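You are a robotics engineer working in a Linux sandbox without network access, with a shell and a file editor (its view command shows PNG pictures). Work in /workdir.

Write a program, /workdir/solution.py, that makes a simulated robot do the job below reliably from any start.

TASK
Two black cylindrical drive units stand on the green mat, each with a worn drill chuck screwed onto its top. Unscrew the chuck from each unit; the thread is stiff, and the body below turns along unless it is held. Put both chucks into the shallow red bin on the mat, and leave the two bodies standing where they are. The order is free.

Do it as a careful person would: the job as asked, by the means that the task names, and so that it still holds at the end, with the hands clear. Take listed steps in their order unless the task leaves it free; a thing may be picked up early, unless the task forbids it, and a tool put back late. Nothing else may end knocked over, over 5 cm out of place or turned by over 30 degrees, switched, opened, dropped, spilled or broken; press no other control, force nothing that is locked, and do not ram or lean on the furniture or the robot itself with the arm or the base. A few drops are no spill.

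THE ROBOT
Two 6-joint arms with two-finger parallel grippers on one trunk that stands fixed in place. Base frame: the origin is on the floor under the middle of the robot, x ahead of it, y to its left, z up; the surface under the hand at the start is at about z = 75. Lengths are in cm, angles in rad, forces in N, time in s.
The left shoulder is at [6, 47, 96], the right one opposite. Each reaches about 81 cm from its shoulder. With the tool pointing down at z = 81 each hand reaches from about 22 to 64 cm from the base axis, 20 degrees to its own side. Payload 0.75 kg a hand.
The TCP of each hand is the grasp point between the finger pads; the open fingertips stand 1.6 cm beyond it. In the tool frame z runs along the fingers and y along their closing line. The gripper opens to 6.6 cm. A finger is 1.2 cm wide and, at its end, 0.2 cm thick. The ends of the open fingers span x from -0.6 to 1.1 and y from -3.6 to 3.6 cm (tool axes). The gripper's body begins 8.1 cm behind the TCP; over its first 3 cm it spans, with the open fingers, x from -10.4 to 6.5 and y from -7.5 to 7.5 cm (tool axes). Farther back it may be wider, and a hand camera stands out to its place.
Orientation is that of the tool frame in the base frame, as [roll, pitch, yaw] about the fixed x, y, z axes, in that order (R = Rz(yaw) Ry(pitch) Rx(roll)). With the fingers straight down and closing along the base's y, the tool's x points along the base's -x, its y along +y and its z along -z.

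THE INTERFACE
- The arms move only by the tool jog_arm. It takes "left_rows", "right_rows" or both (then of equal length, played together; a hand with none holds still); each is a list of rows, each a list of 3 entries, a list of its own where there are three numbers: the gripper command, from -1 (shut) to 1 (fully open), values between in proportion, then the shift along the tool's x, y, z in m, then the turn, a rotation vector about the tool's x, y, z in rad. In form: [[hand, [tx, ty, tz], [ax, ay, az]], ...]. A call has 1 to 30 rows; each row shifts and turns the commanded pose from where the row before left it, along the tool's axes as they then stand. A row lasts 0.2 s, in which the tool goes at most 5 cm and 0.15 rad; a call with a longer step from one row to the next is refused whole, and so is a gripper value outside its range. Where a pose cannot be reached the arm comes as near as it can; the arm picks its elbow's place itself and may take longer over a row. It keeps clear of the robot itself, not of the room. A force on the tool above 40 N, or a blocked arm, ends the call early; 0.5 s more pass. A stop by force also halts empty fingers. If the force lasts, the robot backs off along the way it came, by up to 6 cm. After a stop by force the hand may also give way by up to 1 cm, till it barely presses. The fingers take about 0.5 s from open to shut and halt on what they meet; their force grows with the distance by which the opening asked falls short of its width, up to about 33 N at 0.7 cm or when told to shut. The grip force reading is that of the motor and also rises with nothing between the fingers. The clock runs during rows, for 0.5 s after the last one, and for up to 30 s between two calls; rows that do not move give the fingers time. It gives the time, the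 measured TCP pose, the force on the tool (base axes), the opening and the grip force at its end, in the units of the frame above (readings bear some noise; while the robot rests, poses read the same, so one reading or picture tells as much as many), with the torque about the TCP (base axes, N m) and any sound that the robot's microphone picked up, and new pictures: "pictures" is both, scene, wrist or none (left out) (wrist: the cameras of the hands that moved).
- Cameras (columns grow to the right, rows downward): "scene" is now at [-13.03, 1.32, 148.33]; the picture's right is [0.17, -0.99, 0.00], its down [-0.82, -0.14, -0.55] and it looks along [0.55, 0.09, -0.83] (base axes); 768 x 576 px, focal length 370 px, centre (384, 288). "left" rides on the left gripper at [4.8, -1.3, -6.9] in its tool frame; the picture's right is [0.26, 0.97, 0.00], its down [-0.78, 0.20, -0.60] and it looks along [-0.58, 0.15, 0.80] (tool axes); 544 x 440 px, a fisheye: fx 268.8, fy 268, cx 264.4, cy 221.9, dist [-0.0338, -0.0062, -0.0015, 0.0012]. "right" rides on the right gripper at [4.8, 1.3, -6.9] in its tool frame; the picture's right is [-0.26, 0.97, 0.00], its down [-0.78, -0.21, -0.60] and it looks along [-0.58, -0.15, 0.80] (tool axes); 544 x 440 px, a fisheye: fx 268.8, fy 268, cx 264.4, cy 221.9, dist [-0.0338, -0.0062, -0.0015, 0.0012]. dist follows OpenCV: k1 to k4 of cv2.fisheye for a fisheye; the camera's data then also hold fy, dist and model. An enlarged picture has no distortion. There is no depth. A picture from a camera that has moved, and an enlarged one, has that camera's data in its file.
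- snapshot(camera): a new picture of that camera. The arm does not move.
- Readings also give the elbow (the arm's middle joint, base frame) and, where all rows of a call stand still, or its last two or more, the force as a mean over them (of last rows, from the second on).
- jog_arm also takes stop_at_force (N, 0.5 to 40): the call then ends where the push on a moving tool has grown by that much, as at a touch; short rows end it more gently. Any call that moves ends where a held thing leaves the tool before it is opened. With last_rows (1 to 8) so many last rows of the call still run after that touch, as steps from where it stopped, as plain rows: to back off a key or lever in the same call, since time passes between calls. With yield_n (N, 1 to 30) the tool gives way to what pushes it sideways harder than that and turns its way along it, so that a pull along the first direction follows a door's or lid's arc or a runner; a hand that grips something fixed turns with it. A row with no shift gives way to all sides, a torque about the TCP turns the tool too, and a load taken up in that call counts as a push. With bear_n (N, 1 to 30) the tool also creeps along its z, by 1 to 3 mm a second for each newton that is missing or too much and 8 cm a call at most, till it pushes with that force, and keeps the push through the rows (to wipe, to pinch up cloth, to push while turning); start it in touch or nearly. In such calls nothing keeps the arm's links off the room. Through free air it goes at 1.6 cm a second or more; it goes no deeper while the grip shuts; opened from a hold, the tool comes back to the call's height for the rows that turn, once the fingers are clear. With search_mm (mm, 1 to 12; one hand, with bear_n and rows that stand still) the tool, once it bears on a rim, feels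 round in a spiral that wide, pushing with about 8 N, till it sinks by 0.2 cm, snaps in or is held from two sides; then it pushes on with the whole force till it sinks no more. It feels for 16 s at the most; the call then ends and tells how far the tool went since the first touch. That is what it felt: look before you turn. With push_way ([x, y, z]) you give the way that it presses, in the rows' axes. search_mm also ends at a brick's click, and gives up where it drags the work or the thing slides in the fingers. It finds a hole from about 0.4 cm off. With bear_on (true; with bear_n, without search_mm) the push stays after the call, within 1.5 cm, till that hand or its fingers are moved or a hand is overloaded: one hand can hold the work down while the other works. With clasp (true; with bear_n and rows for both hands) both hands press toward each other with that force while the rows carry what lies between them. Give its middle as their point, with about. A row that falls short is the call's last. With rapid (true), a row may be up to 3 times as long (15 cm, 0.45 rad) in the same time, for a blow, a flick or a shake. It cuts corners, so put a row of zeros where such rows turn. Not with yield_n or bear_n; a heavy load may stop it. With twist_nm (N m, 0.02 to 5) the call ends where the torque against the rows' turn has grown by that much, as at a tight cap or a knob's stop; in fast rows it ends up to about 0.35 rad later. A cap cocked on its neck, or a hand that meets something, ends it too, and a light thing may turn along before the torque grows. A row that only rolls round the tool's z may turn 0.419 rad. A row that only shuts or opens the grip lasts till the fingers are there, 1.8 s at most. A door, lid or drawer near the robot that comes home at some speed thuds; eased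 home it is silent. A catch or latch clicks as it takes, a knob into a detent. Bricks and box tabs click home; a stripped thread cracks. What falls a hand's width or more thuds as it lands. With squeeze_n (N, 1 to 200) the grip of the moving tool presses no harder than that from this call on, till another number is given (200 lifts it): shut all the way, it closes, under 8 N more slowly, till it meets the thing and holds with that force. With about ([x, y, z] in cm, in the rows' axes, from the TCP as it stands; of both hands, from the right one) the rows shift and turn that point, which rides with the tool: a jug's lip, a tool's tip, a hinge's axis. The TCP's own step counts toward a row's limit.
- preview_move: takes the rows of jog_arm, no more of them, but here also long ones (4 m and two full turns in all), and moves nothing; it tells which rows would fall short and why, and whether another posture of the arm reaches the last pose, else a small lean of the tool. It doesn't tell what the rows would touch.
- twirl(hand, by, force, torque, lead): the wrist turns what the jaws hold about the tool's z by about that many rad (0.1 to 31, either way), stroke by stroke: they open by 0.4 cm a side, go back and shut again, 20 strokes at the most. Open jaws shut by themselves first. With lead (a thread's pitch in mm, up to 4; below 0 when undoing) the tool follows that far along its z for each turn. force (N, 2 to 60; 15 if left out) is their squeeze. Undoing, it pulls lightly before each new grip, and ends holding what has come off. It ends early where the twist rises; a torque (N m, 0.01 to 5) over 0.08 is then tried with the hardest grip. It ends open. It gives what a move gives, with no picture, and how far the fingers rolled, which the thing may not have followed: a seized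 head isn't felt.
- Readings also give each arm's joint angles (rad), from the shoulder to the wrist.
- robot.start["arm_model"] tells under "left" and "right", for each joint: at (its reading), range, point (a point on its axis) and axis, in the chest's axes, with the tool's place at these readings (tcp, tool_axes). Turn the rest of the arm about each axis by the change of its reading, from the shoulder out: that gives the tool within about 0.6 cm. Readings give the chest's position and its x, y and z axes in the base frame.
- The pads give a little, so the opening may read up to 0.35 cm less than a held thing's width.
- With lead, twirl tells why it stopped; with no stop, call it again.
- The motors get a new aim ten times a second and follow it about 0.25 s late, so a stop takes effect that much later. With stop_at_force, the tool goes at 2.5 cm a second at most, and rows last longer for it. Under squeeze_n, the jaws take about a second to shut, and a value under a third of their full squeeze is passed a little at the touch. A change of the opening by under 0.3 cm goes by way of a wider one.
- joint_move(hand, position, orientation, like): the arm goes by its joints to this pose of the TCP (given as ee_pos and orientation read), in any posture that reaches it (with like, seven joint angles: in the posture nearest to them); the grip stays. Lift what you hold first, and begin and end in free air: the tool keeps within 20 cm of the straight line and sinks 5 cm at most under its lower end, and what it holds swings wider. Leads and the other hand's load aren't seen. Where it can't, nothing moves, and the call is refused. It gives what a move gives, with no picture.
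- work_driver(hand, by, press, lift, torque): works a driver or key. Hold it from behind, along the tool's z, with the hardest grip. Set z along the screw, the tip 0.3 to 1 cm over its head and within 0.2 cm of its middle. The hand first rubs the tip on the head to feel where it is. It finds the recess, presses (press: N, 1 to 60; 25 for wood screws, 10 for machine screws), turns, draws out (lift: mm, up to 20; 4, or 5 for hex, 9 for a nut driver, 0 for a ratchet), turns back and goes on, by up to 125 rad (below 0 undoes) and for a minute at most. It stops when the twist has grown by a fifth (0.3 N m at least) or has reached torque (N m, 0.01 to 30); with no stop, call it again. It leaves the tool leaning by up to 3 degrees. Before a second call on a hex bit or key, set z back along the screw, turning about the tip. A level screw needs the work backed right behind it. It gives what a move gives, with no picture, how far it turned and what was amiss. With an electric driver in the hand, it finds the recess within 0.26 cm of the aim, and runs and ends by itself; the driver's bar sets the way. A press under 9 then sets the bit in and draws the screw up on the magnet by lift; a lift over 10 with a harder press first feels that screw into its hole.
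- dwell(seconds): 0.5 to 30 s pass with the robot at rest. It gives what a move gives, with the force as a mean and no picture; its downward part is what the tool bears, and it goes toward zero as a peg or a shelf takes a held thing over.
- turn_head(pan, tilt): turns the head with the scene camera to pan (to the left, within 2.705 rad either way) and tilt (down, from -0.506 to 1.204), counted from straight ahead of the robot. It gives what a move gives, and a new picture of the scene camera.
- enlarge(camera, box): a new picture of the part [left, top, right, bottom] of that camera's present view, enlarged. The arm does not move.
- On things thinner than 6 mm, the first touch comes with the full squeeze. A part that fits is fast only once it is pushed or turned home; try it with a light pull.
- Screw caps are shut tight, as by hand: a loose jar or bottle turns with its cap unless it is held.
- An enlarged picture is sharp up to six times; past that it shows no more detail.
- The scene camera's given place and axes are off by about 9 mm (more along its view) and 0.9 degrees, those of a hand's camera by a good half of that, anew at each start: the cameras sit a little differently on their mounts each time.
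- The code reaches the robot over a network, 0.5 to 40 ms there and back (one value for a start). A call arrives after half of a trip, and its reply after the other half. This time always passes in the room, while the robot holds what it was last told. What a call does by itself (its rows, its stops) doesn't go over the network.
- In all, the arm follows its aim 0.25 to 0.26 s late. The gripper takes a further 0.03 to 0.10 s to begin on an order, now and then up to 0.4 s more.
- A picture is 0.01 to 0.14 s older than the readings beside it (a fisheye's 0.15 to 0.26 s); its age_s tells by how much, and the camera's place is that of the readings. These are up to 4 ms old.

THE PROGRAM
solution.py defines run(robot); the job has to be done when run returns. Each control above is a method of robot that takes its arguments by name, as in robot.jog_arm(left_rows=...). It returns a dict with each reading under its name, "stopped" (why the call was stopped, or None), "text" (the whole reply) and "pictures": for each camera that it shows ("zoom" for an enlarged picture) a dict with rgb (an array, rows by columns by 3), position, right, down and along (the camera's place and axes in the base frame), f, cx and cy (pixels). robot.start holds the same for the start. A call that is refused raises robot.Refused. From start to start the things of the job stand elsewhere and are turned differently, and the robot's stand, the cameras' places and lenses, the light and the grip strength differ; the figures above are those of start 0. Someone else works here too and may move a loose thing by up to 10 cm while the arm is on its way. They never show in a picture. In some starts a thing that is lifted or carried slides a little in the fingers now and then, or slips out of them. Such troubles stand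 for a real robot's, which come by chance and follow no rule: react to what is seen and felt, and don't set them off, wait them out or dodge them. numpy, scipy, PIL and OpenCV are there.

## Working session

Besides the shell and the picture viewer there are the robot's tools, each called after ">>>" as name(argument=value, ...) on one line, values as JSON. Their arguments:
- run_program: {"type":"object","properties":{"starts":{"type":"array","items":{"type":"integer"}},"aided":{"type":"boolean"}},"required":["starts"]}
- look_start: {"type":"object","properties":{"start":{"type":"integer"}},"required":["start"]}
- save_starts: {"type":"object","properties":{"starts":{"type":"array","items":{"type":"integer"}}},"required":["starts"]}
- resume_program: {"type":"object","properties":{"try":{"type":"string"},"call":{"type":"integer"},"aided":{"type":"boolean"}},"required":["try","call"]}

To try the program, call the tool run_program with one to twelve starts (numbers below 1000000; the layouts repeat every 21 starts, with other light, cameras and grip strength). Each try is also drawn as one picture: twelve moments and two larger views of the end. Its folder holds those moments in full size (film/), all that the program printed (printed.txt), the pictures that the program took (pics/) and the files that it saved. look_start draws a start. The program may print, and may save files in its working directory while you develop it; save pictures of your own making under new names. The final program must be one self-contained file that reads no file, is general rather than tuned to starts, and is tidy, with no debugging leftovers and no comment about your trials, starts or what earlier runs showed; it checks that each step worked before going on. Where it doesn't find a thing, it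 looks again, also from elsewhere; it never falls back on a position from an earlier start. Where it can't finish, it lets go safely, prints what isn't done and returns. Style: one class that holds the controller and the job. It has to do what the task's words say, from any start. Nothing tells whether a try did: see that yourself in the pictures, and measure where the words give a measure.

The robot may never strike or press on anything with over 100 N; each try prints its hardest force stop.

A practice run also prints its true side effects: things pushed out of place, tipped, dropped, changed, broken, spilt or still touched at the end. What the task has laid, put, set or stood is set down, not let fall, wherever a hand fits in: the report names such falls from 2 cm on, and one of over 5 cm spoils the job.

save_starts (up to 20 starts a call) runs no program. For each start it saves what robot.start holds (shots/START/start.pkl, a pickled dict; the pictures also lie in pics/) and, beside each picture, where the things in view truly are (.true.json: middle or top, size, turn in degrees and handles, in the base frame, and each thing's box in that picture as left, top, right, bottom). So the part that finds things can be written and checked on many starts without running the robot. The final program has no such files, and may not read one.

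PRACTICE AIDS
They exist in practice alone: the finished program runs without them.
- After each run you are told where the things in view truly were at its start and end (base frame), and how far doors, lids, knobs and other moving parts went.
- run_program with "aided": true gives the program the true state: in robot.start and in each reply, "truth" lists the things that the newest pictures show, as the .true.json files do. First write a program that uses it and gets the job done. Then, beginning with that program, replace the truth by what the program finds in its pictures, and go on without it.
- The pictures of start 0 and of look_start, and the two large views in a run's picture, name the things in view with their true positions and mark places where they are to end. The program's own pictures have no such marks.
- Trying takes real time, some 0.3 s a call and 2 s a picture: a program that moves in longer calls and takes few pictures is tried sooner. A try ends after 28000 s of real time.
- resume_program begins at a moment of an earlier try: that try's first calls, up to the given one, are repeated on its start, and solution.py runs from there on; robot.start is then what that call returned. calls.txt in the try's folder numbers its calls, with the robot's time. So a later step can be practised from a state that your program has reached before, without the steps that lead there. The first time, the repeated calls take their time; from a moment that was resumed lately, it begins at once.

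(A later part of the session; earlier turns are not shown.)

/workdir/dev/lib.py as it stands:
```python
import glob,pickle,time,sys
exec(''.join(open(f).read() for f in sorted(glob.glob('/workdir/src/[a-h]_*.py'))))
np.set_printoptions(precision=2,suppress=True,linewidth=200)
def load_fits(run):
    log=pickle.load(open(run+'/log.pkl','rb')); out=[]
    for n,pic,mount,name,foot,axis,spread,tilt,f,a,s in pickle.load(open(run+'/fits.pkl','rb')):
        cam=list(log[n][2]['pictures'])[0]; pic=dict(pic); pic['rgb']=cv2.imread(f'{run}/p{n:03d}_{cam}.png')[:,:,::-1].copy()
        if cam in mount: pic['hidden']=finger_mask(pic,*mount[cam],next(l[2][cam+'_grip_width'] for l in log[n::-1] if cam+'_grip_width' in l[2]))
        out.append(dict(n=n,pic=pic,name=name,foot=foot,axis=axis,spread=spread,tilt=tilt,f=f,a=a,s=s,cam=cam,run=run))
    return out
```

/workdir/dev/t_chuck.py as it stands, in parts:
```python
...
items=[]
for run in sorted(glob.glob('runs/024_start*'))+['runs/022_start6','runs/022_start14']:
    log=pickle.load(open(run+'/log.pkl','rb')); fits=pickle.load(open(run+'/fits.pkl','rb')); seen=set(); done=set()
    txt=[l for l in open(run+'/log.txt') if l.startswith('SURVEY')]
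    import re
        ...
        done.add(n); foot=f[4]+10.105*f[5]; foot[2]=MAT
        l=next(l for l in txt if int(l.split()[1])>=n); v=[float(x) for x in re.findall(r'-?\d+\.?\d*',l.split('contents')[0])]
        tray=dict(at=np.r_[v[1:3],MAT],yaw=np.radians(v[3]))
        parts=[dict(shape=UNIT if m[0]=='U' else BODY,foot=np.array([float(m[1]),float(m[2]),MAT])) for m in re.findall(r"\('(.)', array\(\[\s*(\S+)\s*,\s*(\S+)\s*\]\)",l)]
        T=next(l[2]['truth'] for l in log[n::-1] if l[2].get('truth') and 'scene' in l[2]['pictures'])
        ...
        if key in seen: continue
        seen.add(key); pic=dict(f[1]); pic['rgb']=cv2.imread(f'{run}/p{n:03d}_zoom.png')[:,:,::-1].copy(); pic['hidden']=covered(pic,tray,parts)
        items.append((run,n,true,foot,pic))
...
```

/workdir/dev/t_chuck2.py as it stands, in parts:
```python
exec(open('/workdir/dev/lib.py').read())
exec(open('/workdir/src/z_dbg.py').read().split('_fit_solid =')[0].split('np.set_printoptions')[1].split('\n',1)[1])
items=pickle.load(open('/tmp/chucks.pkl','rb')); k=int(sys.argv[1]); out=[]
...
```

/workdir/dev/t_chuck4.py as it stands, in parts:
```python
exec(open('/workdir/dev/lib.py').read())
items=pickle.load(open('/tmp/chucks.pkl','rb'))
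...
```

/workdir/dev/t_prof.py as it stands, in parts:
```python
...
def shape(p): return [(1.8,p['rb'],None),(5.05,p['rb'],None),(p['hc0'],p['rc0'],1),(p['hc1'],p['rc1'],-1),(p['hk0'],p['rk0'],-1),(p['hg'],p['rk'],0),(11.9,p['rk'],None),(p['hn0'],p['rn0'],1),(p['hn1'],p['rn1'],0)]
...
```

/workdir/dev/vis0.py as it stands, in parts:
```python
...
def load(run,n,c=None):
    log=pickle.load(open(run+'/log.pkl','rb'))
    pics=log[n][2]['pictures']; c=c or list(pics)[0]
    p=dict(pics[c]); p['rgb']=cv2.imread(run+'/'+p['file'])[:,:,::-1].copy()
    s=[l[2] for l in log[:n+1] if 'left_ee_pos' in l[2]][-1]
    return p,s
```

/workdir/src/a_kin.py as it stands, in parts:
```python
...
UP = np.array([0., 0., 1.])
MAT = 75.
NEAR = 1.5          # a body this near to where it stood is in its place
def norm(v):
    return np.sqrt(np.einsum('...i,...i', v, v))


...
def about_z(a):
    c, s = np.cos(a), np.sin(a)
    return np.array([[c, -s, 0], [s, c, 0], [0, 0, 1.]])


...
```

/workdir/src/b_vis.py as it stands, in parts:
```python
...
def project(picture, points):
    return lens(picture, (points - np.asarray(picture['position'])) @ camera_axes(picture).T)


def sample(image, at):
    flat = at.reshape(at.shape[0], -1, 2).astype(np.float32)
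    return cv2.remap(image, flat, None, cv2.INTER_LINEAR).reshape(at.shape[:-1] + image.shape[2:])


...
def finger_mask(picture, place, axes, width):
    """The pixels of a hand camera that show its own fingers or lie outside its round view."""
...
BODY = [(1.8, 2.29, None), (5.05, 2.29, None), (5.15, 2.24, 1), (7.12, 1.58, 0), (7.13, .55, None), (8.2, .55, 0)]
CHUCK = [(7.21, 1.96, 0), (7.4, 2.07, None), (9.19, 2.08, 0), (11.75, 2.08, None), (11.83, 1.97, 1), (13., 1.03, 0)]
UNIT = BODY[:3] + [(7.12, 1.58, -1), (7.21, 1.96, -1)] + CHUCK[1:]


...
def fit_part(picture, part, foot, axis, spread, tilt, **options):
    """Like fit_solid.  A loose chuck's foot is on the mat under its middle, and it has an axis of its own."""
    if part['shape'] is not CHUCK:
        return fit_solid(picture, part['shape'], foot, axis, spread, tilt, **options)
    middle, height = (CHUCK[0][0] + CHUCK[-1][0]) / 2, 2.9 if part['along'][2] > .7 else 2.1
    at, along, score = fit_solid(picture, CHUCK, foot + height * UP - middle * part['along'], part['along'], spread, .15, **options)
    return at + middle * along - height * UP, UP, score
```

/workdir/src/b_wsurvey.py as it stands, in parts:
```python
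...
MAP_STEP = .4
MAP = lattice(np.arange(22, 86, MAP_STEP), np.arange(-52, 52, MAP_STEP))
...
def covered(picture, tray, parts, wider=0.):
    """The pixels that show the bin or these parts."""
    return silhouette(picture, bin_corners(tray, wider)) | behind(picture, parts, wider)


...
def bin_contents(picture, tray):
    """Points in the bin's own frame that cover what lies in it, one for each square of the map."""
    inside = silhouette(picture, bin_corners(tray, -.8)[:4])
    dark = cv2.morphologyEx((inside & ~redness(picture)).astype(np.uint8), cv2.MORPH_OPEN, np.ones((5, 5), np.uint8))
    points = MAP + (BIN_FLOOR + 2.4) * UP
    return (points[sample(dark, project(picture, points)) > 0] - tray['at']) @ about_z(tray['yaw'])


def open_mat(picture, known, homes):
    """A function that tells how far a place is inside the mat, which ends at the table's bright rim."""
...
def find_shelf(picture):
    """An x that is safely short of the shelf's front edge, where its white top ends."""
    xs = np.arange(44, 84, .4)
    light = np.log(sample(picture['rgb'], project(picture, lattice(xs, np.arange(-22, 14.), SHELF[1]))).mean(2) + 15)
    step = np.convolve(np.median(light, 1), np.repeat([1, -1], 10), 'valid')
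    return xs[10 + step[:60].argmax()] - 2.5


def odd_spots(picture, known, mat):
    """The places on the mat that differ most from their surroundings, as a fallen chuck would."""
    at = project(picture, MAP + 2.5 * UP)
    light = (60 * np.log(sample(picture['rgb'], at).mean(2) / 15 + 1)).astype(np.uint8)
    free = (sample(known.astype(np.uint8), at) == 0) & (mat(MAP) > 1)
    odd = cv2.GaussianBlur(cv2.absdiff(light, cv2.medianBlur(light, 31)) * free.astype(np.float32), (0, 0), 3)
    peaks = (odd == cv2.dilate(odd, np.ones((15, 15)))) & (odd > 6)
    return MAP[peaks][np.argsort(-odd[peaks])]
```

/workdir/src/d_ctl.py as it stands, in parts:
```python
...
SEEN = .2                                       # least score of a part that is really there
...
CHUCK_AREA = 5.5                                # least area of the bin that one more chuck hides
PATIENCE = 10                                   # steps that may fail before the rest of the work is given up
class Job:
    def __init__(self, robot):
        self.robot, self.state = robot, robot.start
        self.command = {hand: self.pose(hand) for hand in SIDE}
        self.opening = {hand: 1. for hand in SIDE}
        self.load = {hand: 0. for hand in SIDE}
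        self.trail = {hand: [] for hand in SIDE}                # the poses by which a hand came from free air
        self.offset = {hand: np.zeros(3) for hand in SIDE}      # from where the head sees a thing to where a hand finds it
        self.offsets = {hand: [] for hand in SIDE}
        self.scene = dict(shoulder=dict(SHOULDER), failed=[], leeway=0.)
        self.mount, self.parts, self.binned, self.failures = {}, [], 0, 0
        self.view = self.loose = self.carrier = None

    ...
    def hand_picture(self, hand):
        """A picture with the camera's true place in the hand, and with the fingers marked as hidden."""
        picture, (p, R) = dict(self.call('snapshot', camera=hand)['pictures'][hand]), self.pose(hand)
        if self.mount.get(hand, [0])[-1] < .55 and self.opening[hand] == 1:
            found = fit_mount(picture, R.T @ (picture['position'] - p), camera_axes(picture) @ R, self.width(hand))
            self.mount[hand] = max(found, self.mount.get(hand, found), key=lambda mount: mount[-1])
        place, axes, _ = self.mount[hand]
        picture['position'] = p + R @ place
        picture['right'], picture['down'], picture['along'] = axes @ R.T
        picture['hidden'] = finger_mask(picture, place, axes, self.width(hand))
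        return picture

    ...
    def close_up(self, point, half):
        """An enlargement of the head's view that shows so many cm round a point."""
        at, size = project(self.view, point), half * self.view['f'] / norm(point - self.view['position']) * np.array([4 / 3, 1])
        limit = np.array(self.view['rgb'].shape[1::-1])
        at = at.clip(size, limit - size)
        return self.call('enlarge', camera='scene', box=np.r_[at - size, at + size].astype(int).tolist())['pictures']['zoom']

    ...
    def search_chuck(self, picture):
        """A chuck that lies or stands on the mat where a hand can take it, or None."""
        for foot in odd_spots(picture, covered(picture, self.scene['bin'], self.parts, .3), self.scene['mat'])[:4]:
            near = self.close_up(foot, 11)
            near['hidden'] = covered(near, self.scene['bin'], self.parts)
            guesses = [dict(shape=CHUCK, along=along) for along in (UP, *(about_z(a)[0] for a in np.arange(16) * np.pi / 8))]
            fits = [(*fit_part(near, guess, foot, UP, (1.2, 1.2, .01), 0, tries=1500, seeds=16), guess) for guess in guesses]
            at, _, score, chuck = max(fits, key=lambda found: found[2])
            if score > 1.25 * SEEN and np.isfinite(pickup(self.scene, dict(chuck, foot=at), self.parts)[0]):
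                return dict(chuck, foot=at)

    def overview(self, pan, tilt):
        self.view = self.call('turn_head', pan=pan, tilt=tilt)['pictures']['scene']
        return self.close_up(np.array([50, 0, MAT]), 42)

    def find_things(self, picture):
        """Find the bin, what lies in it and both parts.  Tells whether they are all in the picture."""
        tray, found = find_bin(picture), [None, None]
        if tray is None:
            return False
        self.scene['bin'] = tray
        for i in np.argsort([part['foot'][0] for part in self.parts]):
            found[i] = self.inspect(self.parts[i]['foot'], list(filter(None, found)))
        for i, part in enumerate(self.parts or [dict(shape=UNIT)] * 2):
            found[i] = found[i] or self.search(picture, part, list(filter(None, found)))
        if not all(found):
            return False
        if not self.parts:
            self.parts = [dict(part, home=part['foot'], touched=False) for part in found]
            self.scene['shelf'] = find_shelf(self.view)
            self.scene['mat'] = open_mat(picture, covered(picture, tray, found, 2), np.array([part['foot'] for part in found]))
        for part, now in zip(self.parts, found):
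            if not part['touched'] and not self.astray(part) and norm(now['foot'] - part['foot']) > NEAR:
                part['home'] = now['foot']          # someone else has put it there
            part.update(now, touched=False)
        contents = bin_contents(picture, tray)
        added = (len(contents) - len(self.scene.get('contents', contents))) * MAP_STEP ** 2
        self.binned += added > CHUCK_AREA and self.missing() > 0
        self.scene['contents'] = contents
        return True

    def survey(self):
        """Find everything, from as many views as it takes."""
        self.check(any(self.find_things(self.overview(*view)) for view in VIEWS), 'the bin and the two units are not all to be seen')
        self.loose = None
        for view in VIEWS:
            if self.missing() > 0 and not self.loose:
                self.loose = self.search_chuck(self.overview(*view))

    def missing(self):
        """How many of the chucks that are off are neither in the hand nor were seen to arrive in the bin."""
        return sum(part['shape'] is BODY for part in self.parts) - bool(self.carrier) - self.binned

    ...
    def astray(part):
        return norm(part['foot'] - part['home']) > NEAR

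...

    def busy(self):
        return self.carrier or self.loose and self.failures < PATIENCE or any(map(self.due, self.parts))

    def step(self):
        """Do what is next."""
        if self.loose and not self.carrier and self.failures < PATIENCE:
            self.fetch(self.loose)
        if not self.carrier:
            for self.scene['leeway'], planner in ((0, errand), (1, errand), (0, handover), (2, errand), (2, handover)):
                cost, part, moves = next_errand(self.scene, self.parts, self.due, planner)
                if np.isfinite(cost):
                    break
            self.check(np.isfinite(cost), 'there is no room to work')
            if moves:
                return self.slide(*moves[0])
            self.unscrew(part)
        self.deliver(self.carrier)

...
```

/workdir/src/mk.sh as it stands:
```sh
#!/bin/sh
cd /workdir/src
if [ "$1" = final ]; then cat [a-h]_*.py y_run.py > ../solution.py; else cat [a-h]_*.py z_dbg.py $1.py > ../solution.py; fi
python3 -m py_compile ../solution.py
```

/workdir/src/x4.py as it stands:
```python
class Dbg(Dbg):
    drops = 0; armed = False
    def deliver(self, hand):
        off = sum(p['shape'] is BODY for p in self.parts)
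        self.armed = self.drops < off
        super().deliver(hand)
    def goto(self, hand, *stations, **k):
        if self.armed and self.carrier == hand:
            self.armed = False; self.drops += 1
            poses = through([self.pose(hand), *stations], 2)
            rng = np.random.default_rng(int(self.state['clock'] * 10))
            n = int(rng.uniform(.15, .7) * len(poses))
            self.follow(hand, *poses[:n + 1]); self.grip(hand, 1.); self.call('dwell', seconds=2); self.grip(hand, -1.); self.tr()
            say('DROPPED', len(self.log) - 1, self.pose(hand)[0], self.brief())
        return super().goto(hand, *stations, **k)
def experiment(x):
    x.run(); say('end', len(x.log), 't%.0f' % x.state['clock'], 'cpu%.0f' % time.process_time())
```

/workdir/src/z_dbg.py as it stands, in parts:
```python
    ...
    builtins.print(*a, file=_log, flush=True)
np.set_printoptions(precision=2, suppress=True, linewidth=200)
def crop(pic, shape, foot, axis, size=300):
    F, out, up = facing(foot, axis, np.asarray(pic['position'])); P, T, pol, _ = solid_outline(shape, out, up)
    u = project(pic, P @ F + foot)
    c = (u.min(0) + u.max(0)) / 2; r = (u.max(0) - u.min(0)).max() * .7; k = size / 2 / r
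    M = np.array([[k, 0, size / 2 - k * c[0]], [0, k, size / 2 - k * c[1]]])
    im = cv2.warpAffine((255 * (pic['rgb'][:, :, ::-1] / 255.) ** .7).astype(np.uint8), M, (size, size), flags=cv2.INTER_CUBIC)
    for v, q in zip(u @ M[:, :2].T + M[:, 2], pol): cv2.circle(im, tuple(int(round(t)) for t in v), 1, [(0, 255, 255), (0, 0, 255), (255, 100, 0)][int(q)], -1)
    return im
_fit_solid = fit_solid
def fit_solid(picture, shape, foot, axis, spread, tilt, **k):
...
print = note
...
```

View /workdir/pics/g.png

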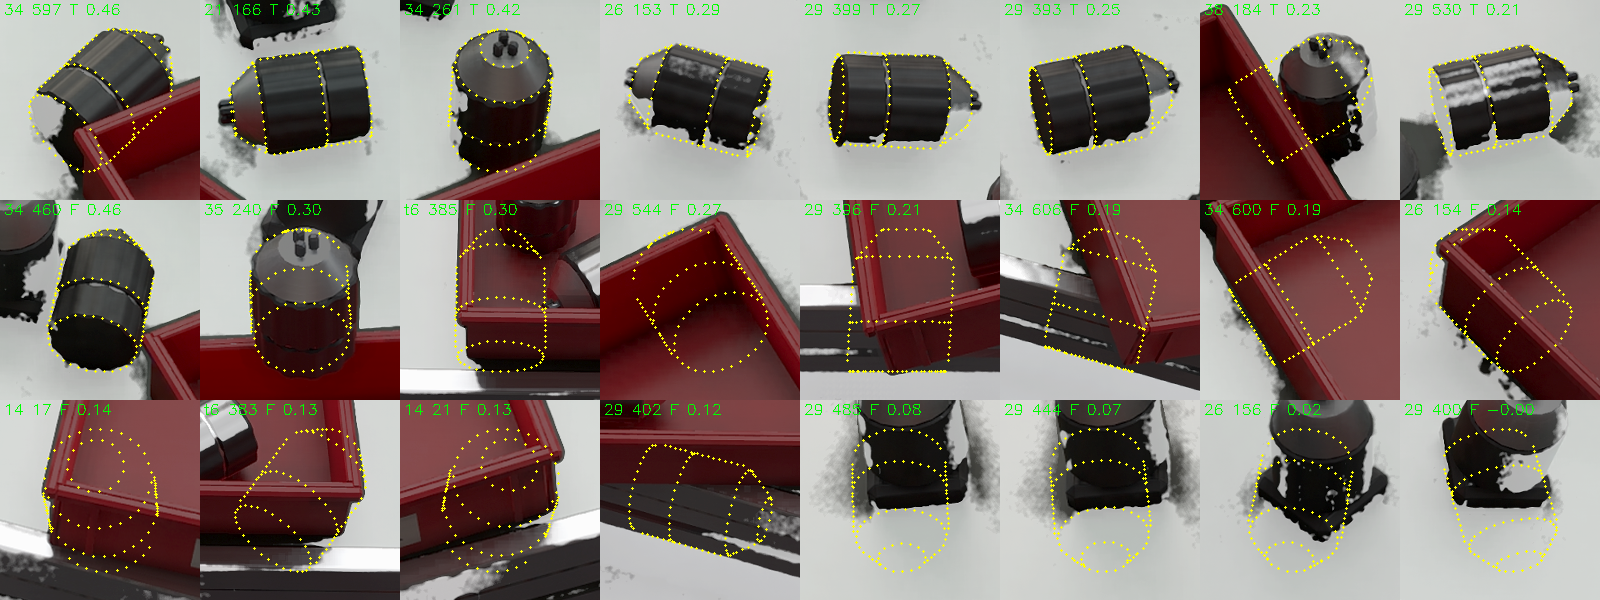

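```bash
cd /workdir; python3 - <<'E'
def sub(f,a,b):
    s=open(f).read(); assert s.count(a)==1,(f,a,s.count(a)); open(f,'w').write(s.replace(a,b))
W='src/b_wsurvey.py'; D='src/d_ctl.py'; V='src/b_vis.py'
s=open(W).read(); s=s[:s.index('def odd_spots')]+'''def unlike_mat(rgb, hidden, size):
    """From 0 to 1, how clearly each pixel is less green or much darker than the mat round it."""
    def lack(image):
        image = image.clip(0, 255).astype(np.uint8)
        return cv2.medianBlur(np.where(hidden, np.uint8(np.median(image[~hidden])), image), size) - image.astype(np.float32)

    r, g, _ = np.log(cv2.GaussianBlur(rgb.astype(np.float32) + 10, (0, 0), size / 130)).transpose(2, 0, 1)
    return np.maximum(lack(128 + 400 * (g - r)) - 6, lack(70 * (g - 2)) - 35).clip(0, 16) / 16 * ~hidden


def odd_map(picture, known):
    """A map of what is on the mat besides the known things."""
    at = project(picture, MAP + 2.5 * UP)
    return unlike_mat(sample(picture['rgb'], at), sample((~known).astype(np.uint8), at) == 0, 41)


def new_spots(odd, before, mat):
    """The places on the mat where something of a chuck's size has turned up, the plainest first."""
    new = cv2.GaussianBlur((odd - cv2.dilate(before, np.ones((3, 3)))).clip(0) * (mat(MAP) > 0), (0, 0), 3)
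    peaks = (new == cv2.dilate(new, np.ones((15, 15)))) & (new > .45)
    return MAP[peaks][np.argsort(-new[peaks])]
'''
open(W,'w').write(s)
E
cat > dev/t_spots.py <<'E'
exec(open('/workdir/dev/lib.py').read().replace("np.set_print","exec(open('/workdir/src/b_wsurvey.py').read().replace('new > .45','new > .2').replace('return MAP[peaks][np.argsort(-new[peaks])]','return MAP[peaks],new[peaks]'))\nnp.set_print"))
import re
TT=[];FF=[]
for run in sorted(glob.glob('runs/02[124]_start*')):
    log=pickle.load(open(run+'/log.pkl','rb')); txt=[l for l in open(run+'/log.txt') if l.startswith('SURVEY')]; before=None; last=0
    for l in txt:
        N=int(l.split()[1]); v=[float(x) for x in re.findall(r'-?\d+\.?\d*',l.split('contents')[0])]
        tray=dict(at=np.r_[v[1:3],MAT],yaw=np.radians(v[3]))
        parts=[dict(shape=UNIT if m[0]=='U' else BODY,foot=np.array([float(m[1]),float(m[2]),MAT])) for m in re.findall(r"\('(.)', array\(\[\s*(\S+)\s*,\s*(\S+)\s*\]\)",l)]
        for n in [n+1 for n in range(last,N) if log[n][0]=='turn_head'][:4]:
            pic=dict(log[n][2]['pictures']['zoom']); pic['rgb']=cv2.imread(f'{run}/p{n:03d}_zoom.png')[:,:,::-1].copy()
            odd=odd_map(pic,covered(pic,tray,parts,.4))
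            if before is None: before=odd; mat=open_mat(pic,covered(pic,tray,parts,2),np.array([p['foot'] for p in parts]))
            T=log[n-1][2].get('truth',[]); ch=[np.array(t['centre']) for t in T if 'chuck' in t['name'] and t['centre'][2]<83]
            ch=[c for c in ch if (np.abs((c-tray['at'])@about_z(tray['yaw']))[:2]>[9.5,6.5]).any()]
            sp,val=new_spots(odd,before,mat)
            for c in ch: TT.append((max([x for s,x in zip(sp,val) if norm((s-c)[:2])<5],default=0),run[5:],n))
            FF+=[(x,run[5:],n,s[:2]) for s,x in zip(sp,val) if all(norm((s-c)[:2])>5 for c in ch)]
        last=N
print(len(TT),[(round(float(t[0]),2),)+t[1:] for t in sorted(TT)[:14]])
print(len(FF),[(round(float(t[0]),2),)+t[1:] for t in sorted(FF,key=lambda t:-t[0])[:12]])
E
time python3 dev/t_spots.py
```

```text
51 [(0.72, '024_start38', 183), (0.72, '024_start38', 179), (0.8, '024_start34', 608), (0.81, '024_start34', 596), (0.82, '024_start34', 592), (0.82, '024_start34', 602), (0.84, '024_start34', 459), (0.84, '024_start34', 455), (0.84, '024_start34', 559), (0.84, '024_start34', 472), (0.84, '024_start34', 468), (0.84, '024_start34', 511), (0.84, '024_start34', 507), (0.84, '024_start34', 481)]
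205 [(0.83, '024_start38', 441, array([26.8, 26. ])), (0.83, '024_start38', 413, array([26.8, 26. ])), (0.83, '024_start38', 252, array([26.8, 26. ])), (0.83, '024_start38', 273, array([26.8, 26. ])), (0.83, '024_start38', 224, array([26.8, 26. ])), (0.83, '024_start38', 202, array([26.8, 26. ])), (0.65, '022_start18', 186, array([ 60. , -28.4])), (0.63, '021_start10', 366, array([ 64., -22.])), (0.63, '024_start35', 239, array([52. ,  2.4])), (0.63, '024_start35', 235, array([52. ,  2.4])), (0.62, '022_start18', 32, array([ 60.8, -28. ])), (0.61, '021_start10', 645, array([ 64., -22.]))]
real	0m38.537s
user	0m30.075s
sys	0m7.097s
```

```bash
cd /workdir; python3 - <<'E'
def sub(f,a,b):
    s=open(f).read(); assert s.count(a)==1,(f,a,s.count(a)); open(f,'w').write(s.replace(a,b))
W='src/b_wsurvey.py'; D='src/d_ctl.py'; V='src/b_vis.py'
sub(W,".clip(0, 16) / 16 * ~hidden",".clip(0, 16) / 16")
sub(W,'''    return unlike_mat(sample(picture['rgb'], at), sample((~known).astype(np.uint8), at) == 0, 41)''','''    shown = sample((~known).astype(np.uint8), at) > 0
    return unlike_mat(sample(picture['rgb'], at), ~shown, 41) * shown''')
sub(W,"new > .45","new > .55")
sub(V,'''CHUCK = [(7.21, 1.96, 0), (7.4, 2.07, None), (9.19, 2.08, 0), (11.75, 2.08, None), (11.83, 1.97, 1), (13., 1.03, 0)]
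UNIT = BODY[:3] + [(7.12, 1.58, -1), (7.21, 1.96, -1)] + CHUCK[1:]
''','''CHUCK = [(7.21, 1.96, 0), (7.4, 2.07, None), (9.19, 2.08, 0), (11.75, 2.08, None), (11.83, 1.97, 0), (13., 1.03, 0)]
UNIT = BODY[:3] + [(7.12, 1.58, -1), (7.21, 1.96, -1), *CHUCK[1:4], (11.83, 1.97, 1), CHUCK[5]]
''')
E
cat > dev/t_chuck5.py <<'E'
exec(open('/workdir/dev/lib.py').read())
exec(open('/workdir/src/z_dbg.py').read().split('_fit_solid =')[0].split('np.set_printoptions')[1].split('\n',1)[1])
rows=[[],[],[]]
for run in sorted(glob.glob('runs/024_start*')):
    log=pickle.load(open(run+'/log.pkl','rb')); k=0
    for n,pic,mount,name,foot,axis,spread,tilt,f,a,s in pickle.load(open(run+'/fits.pkl','rb')):
        if name!='C' or 'dist' not in pic or np.ndim(spread)==0: continue
        k+=1
        if k>4 or n==489: continue
        cam=list(log[n][2]['pictures'])[0]; pic=dict(pic); pic['rgb']=cv2.imread(f'{run}/p{n:03d}_{cam}.png')[:,:,::-1].copy(); pic['hidden']=finger_mask(pic,*mount[cam][:2],6.6)
        for j,rgb in enumerate((pic['rgb'],pic['rgb']*.6,.4*pic['rgb']+150*(1-unlike_mat(pic['rgb'],pic['hidden'],101))[...,None])):
            q=dict(pic,rgb=rgb); F,A,S=fit_solid(q,CHUCK,foot,axis,spread,tilt)
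            im=crop(q,CHUCK,F,A,133); cv2.putText(im,'%s %d %.2f'%(run[-2:],n,S),(3,14),0,.45,(0,255,0),1); rows[j].append(im)
cv2.imwrite('pics/g.png',np.vstack([np.hstack(r[:12]) for r in rows]))
E
python3 dev/t_chuck5.py
```

```text
(no output)
```

View /workdir/pics/g.png

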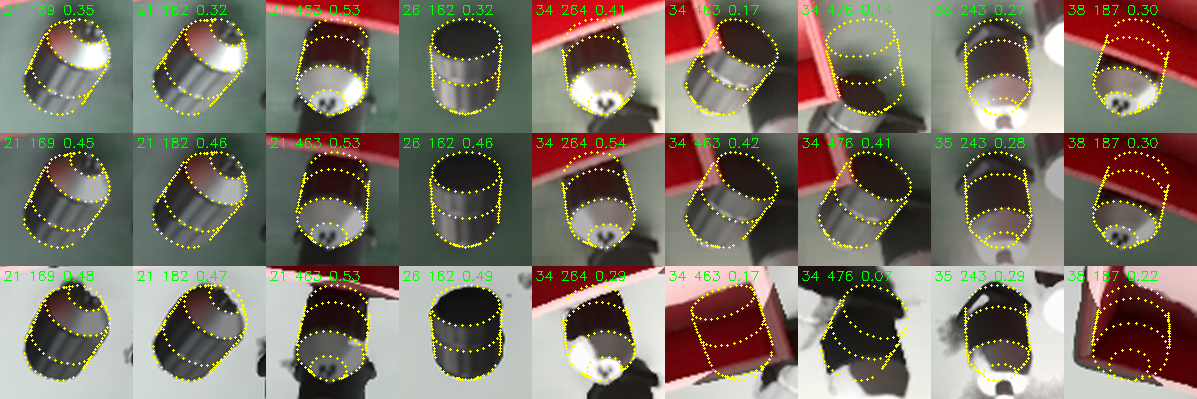

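```bash
cd /workdir; python3 - <<'E'
def sub(f,a,b):
    s=open(f).read(); assert s.count(a)==1,(f,a,s.count(a)); open(f,'w').write(s.replace(a,b))
W='src/b_wsurvey.py'; D='src/d_ctl.py'; V='src/b_vis.py'
sub(V,'''    at, along, score = fit_solid(picture, CHUCK, foot + height * UP - middle * part['along'], part['along'], spread, .15, **options)
''','''    dimmed = dict(picture, rgb=.6 * picture['rgb'])         # its sides shine when it lies
    at, along, score = fit_solid(dimmed, CHUCK, foot + height * UP - middle * part['along'], part['along'], spread, .15, **options)
''')
sub(D,'''        for foot in odd_spots(picture, covered(picture, self.scene['bin'], self.parts, .3), self.scene['mat'])[:4]:
            near = self.close_up(foot, 11)
            near['hidden'] = covered(near, self.scene['bin'], self.parts)
''','''        for foot in new_spots(odd_map(picture, self.scene['bin'], self.parts), self.scene['odd'], self.scene['mat'])[:4]:
            near = self.close_up(foot, 11)
            near['hidden'] = covered(near, self.scene['bin'], self.parts, .3)
            near['rgb'] = .65 * near['rgb'] + 250 * (1 - unlike_mat(near['rgb'], near['hidden'], 201))[..., None]
''')
sub(D,"if score > 1.25 * SEEN and np.isfinite","if score > .8 * SEEN and np.isfinite")
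sub(W,'''def odd_map(picture, known):
    """A map of what is on the mat besides the known things."""
    at = project(picture, MAP + 2.5 * UP)
    shown = sample((~known).astype(np.uint8), at) > 0
''','''def odd_map(picture, tray, parts):
    """A map of what is on the mat besides the bin and these parts."""
    at = project(picture, MAP + 2.5 * UP)
    shown = sample((~covered(picture, tray, parts, .4)).astype(np.uint8), at) > 0
''')
sub(D,"failed=[], leeway=0.)","failed=[], leeway=0., odd=np.zeros(MAP.shape[:2]))")
s=open(D).read()
a=s.index("        if not self.parts:\n            self.parts = [dict"); b=s.index("    def survey(self)")
s=s[:a]+'''        self.take_stock(picture, found)
        return True

    def take_stock(self, picture, found):
        """Note where the parts are now, whether a chuck has come into the bin, and what else is on the mat."""
        tray = self.scene['bin']
        contents = bin_contents(picture, tray)
        if not self.parts:
            self.parts = [dict(part, home=part['foot'], touched=False) for part in found]
            mat = open_mat(picture, covered(picture, tray, found, 2), np.array([part['foot'] for part in found]))
            self.scene.update(mat=mat, shelf=find_shelf(self.view), contents=contents)
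        for part, now in zip(self.parts, found):
            if not part['touched'] and not self.astray(part) and norm(now['foot'] - part['foot']) > NEAR:
                part['home'] = now['foot']          # someone else has put it there
            part.update(now, touched=False)
        if self.missing() and (len(contents) - len(self.scene['contents'])) * MAP_STEP ** 2 > CHUCK_AREA:
            self.binned += 1
        self.scene['contents'] = contents
        if not self.missing():
            self.scene['odd'] = np.maximum(self.scene['odd'], odd_map(picture, tray, self.parts))

'''+s[b:]
open(D,'w').write(s)
sub(D,"if self.missing() > 0 and not self.loose:","if self.missing() and not self.loose:")
sub(D,"return sum(part['shape'] is BODY for part in self.parts) - bool(self.carrier) - self.binned","return max(sum(part['shape'] is BODY for part in self.parts) - bool(self.carrier) - self.binned, 0)")
sub(D,'''    def busy(self):
        return self.carrier or self.loose and self.failures < PATIENCE or any(map(self.due, self.parts))
''','''    def fetch_due(self):
        """A fallen chuck comes before all that, unless the hands have failed at it twice."""
        if self.carrier or not self.loose or self.failures >= PATIENCE:
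            return False
        tries = sum(norm(foot - self.loose['foot']) < 2.5 for _, _, foot in self.scene['failed'])
        return tries < 2 or not any(map(self.due, self.parts))

    def busy(self):
        return self.carrier or self.fetch_due() or any(map(self.due, self.parts))
''')
sub(D,"if self.loose and not self.carrier and self.failures < PATIENCE:\n            self.fetch","if self.fetch_due():\n            self.fetch")
sub('src/z_dbg.py',"(255 * (pic['rgb'][:, :, ::-1] / 255.) ** .7)","(255 * (pic['rgb'][:, :, ::-1] / 255.).clip(0, 1) ** .7)")
sub('src/x4.py',"rng.uniform(.15, .7)","rng.uniform(.03, .35)")
E
src/mk.sh x4
```

```text
(no output)
```

>>> run_program(starts=[22,23,29,31,34,40], aided=true)

```text
start 22: the program ran to its end; ended at 1111 s after 579 calls; force stops 9, the hardest at 51 N; side effects: drive/cap was dropped, not set down; keyless chuck was let fall 12 cm into its place; picture: runs/025_start22/film.png
truly, at the start (base frame, cm): drive unit middle [52.1, -17.0, 78.6], turned -87.0 degrees; keyless chuck middle [52.1, -17.0, 85.5], turned -87.0 degrees; parts bin middle [34.1, 3.5, 77.2], turned 86.0 degrees; drive unit middle [61.3, -5.5, 78.6], turned 35.0 degrees; keyless chuck middle [61.3, -5.5, 85.5], turned 35.0 degrees
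truly, at the end (base frame, cm): drive unit middle [41.1, -17.5, 78.6], turned -155.0 degrees; keyless chuck middle [43.4, -11.1, 77.1], turned -19.0 degrees; parts bin middle [34.1, 3.5, 77.2], turned 86.0 degrees; drive unit middle [62.1, -7.1, 78.6], turned 33.0 degrees; keyless chuck middle [62.1, -7.1, 85.5], turned 33.0 degrees
TROUBLE 36 the part is out of the right hand's reach
TROUBLE 46 the right hand does not find its part
TROUBLE 56 the right hand does not find its part
TROUBLE 66 the right hand does not find its part
TROUBLE 76 the right hand does not find its part
TROUBLE 199 the left hand has no hold
TROUBLE 202 a pose is out of reach
TROUBLE 224 the part is out of the right hand's reach
TROUBLE 246 the part is out of the right hand's reach
TROUBLE 268 a pose is out of reach
TROUBLE 459 there is no way into the bin
DROPPED 465 [ 42.32 -17.65  89.83] d[41.1, -17.5, 78.6] -155/0 k[43.4, -11.1, 77.1] -19/90 p[34.1, 3.5, 77.2] 86/0 d[62.1, -7.1, 78.6] 33/0 k[62.1, -7.1, 85.5] 33/0
TROUBLE 475 there is no way into the bin
TROUBLE 489 there is no room to work
TROUBLE 500 there is no room to work
TROUBLE 511 there is no room to work
TROUBLE 522 there is no room to work
TROUBLE 534 the part is out of the right hand's reach
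TROUBLE 545 the part is out of the right hand's reach
TROUBLE 556 the part is out of the right hand's reach
TROUBLE 568 the part is out of the right hand's reach
Not done: a chuck is still on its unit; a body is out of its place; a chuck is not to be seen in the bin.
end 580 t1111 cpu396

start 23: the program ran to its end; ended at 2175 s after 723 calls; force stops 0; side effects: drive was pushed out of place; asm rework was pushed out of place; drive/cap was dropped, not set down; keyless chuck was let fall 6 cm into its place; picture: runs/025_start23/film.png
truly, at the start (base frame, cm): drive unit middle [54.6, 14.6, 78.6], turned -55.0 degrees; keyless chuck middle [54.6, 14.6, 85.5], turned -55.0 degrees; parts bin middle [40.9, 13.3, 77.2], turned -95.0 degrees; drive unit middle [55.9, -5.5, 78.6], turned -91.0 degrees; keyless chuck middle [55.9, -5.5, 85.5], turned -91.0 degrees
truly, at the end (base frame, cm): drive unit middle [41.0, -7.5, 78.6], turned -56.0 degrees; keyless chuck middle [48.3, 15.3, 78.4], turned 162.0 degrees; parts bin middle [44.7, 11.8, 77.2], turned -130.0 degrees; drive unit middle [55.9, -5.0, 78.6], turned -92.0 degrees; keyless chuck middle [73.2, 6.7, 77.1], turned -153.0 degrees
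TROUBLE 15 a pose is out of reach
DROPPED 206 [57.41 -4.71 89.05] d[54.6, 14.6, 78.6] -55/0 k[54.6, 14.6, 85.5] -55/0 p[40.9, 13.3, 77.2] -95/0 d[55.8, -5.0, 78.6] -92/0 k[73.2, 6.7, 77.1] -153/90
TROUBLE 207 the chuck has slipped out of the hand
TROUBLE 278 the right hand has lost sight of its part
DROPPED 412 [42.96  0.22 88.65] d[41.0, -7.5, 78.6] -56/0 k[41.0, -0.1, 78.1] 90/0 p[40.9, 13.3, 77.2] -95/0 d[55.9, -5.0, 78.6] -92/0 k[73.2, 6.7, 77.1] -153/90
TROUBLE 413 the chuck has slipped out of the hand
TROUBLE 446 the bin is not where it was
TROUBLE 494 the left hand has no hold
TROUBLE 513 there is no room to work
TROUBLE 527 there is no room to work
TROUBLE 541 there is no room to work
TROUBLE 555 there is no room to work
TROUBLE 569 there is no room to work
TROUBLE 583 there is no room to work
TROUBLE 597 there is no room to work
TROUBLE 611 there is no room to work
TROUBLE 625 there is no room to work
TROUBLE 639 there is no room to work
TROUBLE 653 there is no room to work
TROUBLE 667 there is no room to work
TROUBLE 681 there is no room to work
TROUBLE 695 there is no room to work
TROUBLE 709 there is no room to work
Not done: a body is out of its place; a chuck is not to be seen in the bin.
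end 724 t2174 cpu1361

start 29: the program ran to its end; ended at 1026 s after 523 calls; force stops 0; side effects: none; picture: runs/025_start29/film.png
truly, at the start (base frame, cm): drive unit middle [65.9, 19.5, 78.6], turned 93.0 degrees; keyless chuck middle [65.9, 19.5, 85.5], turned 93.0 degrees; parts bin middle [37.1, 11.7, 77.3], turned 107.0 degrees; drive unit middle [53.7, 12.0, 78.6], turned -74.0 degrees; keyless chuck middle [53.7, 12.0, 85.5], turned -74.0 degrees
truly, at the end (base frame, cm): drive unit middle [66.7, 19.3, 78.6], turned 95.0 degrees; keyless chuck middle [34.7, 14.1, 78.5], turned -150.0 degrees; parts bin middle [35.9, 11.0, 77.3], turned 100.0 degrees; drive unit middle [53.8, 11.6, 78.6], turned -75.0 degrees; keyless chuck middle [38.3, 8.4, 77.4], turned -12.0 degrees
DROPPED 169 [51.97  0.25 90.29] d[65.9, 19.5, 78.6] 93/0 k[65.9, 19.5, 85.5] 93/0 p[37.0, 11.7, 77.3] 107/0 d[55.1, -0.8, 78.6] -74/0 k[48.6, 5.7, 77.1] 2/90
TROUBLE 170 the chuck has slipped out of the hand
DROPPED 415 [48.06  4.86 90.37] d[55.5, 1.5, 78.6] 95/0 k[49.0, 7.3, 78.1] -169/0 p[35.8, 11.0, 77.3] 100/0 d[49.1, 26.1, 78.6] -74/0 k[38.3, 8.4, 77.4] -12/90
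TROUBLE 416 the chuck has slipped out of the hand
Both chucks are in the bin, and the bodies are in their places.
end 524 t1023 cpu205

start 31: the program ran to its end; ended at 955 s after 447 calls; force stops 0; side effects: drive tipped; drive was pushed out of place; drive/cap was dropped, not set down; keyless chuck was let fall 3 cm into its place; keyless chuck was let fall 7 cm into its place; picture: runs/025_start31/film.png
truly, at the start (base frame, cm): drive unit middle [63.4, 6.4, 78.6], turned -146.0 degrees; keyless chuck middle [63.4, 6.4, 85.5], turned -146.0 degrees; parts bin middle [41.6, -1.4, 77.2], turned 49.0 degrees; drive unit middle [50.0, -18.6, 78.6], turned 83.0 degrees; keyless chuck middle [50.0, -18.6, 85.5], turned 83.0 degrees
truly, at the end (base frame, cm): drive unit middle [48.9, 12.7, 77.4], turned -147.0 degrees; keyless chuck middle [45.2, 18.4, 77.1], turned -147.0 degrees; parts bin middle [41.3, -1.2, 77.2], turned 50.0 degrees; drive unit middle [50.8, -18.4, 78.6], turned 82.0 degrees; keyless chuck middle [41.2, 3.6, 77.4], turned -139.0 degrees
TROUBLE 83 the left hand has lost sight of its part
DROPPED 310 [53.23 -6.61 89.62] d[48.9, 12.7, 77.4] -147/92 k[45.2, 18.4, 77.1] -147/92 p[41.3, -1.2, 77.2] 50/0 d[54.2, -6.7, 78.6] 81/0 k[41.2, 3.6, 77.4] -139/90
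TROUBLE 311 the chuck has slipped out of the hand
TROUBLE 327 there is no room to work
TROUBLE 332 there is no room to work
TROUBLE 337 there is no room to work
TROUBLE 342 there is no room to work
TROUBLE 347 there is no room to work
TROUBLE 352 there is no room to work
TROUBLE 357 there is no room to work
TROUBLE 362 there is no room to work
TROUBLE 392 there is no room to work
TROUBLE 397 there is no room to work
TROUBLE 402 there is no room to work
TROUBLE 407 there is no room to work
TROUBLE 412 there is no room to work
TROUBLE 417 there is no room to work
TROUBLE 422 there is no room to work
TROUBLE 427 there is no room to work
TROUBLE 432 there is no room to work
TROUBLE 437 there is no room to work
TROUBLE 442 there is no room to work
Not done: a chuck is still on its unit; a body is out of its place.
end 448 t952 cpu388

start 34: the program ran to its end; ended at 2239 s after 827 calls; force stops 0; side effects: drive tipped; drive was pushed out of place; drive/cap was dropped, not set down; keyless chuck was let fall 8 cm into its place; picture: runs/025_start34/film.png
truly, at the start (base frame, cm): drive unit middle [56.6, -5.5, 78.6], turned -114.0 degrees; keyless chuck middle [56.6, -5.5, 85.5], turned -114.0 degrees; parts bin middle [37.9, -15.0, 77.3], turned -64.0 degrees; drive unit middle [58.7, -27.7, 78.6], turned 80.0 degrees; keyless chuck middle [58.7, -27.7, 85.5], turned 80.0 degrees
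truly, at the end (base frame, cm): drive unit middle [57.0, -5.4, 78.6], turned -113.0 degrees; keyless chuck middle [36.2, -11.1, 77.5], turned 8.0 degrees; parts bin middle [38.0, -15.0, 77.3], turned -64.0 degrees; drive unit middle [49.0, 7.8, 77.4], turned -101.0 degrees; keyless chuck middle [50.3, 14.6, 77.1], turned -101.0 degrees
DROPPED 248 [50.84 -3.95 88.99] d[57.0, -5.4, 78.6] -113/0 k[54.9, -11.2, 77.0] 3/90 p[37.9, -15.0, 77.3] -64/0 d[58.7, -27.7, 78.6] 80/0 k[58.7, -27.7, 85.5] 80/0
TROUBLE 249 the chuck has slipped out of the hand
TROUBLE 351 the bin and the two units are not all to be seen
TROUBLE 376 the bin and the two units are not all to be seen
TROUBLE 401 the bin and the two units are not all to be seen
TROUBLE 426 the bin and the two units are not all to be seen
TROUBLE 451 the bin and the two units are not all to be seen
TROUBLE 476 the bin and the two units are not all to be seen
TROUBLE 501 the bin and the two units are not all to be seen
TROUBLE 526 the bin and the two units are not all to be seen
TROUBLE 551 the bin and the two units are not all to be seen
TROUBLE 576 the bin and the two units are not all to be seen
TROUBLE 601 the bin and the two units are not all to be seen
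TROUBLE 626 the bin and the two units are not all to be seen
TROUBLE 651 the bin and the two units are not all to be seen
TROUBLE 676 the bin and the two units are not all to be seen
TROUBLE 701 the bin and the two units are not all to be seen
TROUBLE 726 the bin and the two units are not all to be seen
TROUBLE 751 the bin and the two units are not all to be seen
TROUBLE 776 the bin and the two units are not all to be seen
TROUBLE 801 the bin and the two units are not all to be seen
TROUBLE 826 the bin and the two units are not all to be seen
Not done: a chuck is still on its unit; a body is out of its place.
end 828 t2210 cpu1663

start 40: the program ran to its end; ended at 1014 s after 498 calls; force stops 0; side effects: none; picture: runs/025_start40/film.png
truly, at the start (base frame, cm): drive unit middle [62.0, 9.9, 78.6], turned -141.0 degrees; keyless chuck middle [62.0, 9.9, 85.5], turned -141.0 degrees; parts bin middle [37.2, -15.9, 77.3], turned -87.0 degrees; drive unit middle [59.5, -4.4, 78.6], turned -100.0 degrees; keyless chuck middle [59.5, -4.4, 85.5], turned -100.0 degrees
truly, at the end (base frame, cm): drive unit middle [61.9, 9.4, 78.6], turned -135.0 degrees; keyless chuck middle [35.5, -11.2, 77.5], turned 7.0 degrees; parts bin middle [37.2, -15.9, 77.3], turned -87.0 degrees; drive unit middle [59.8, -3.8, 78.6], turned -98.0 degrees; keyless chuck middle [37.8, -20.7, 78.5], turned 18.0 degrees
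DROPPED 141 [47.13  4.26 89.68] d[47.7, 2.9, 78.6] -140/0 k[47.7, 2.9, 85.6] -44/0 p[37.2, -15.9, 77.3] -87/0 d[59.5, -4.4, 78.6] -100/0 k[59.5, -4.4, 85.5] -100/0
TROUBLE 142 the chuck has slipped out of the hand
DROPPED 372 [46.35 -2.52 89.24] d[63.2, 16.0, 78.6] -134/0 k[35.4, -11.3, 77.5] 7/90 p[37.2, -15.9, 77.3] -87/0 d[50.7, 3.5, 78.6] -98/0 k[46.8, -4.1, 78.1] 2/0
TROUBLE 373 the chuck has slipped out of the hand
TROUBLE 405 the chuck has slipped out of the hand
Both chucks are in the bin, and the bodies are in their places.
end 499 t1011 cpu220
```

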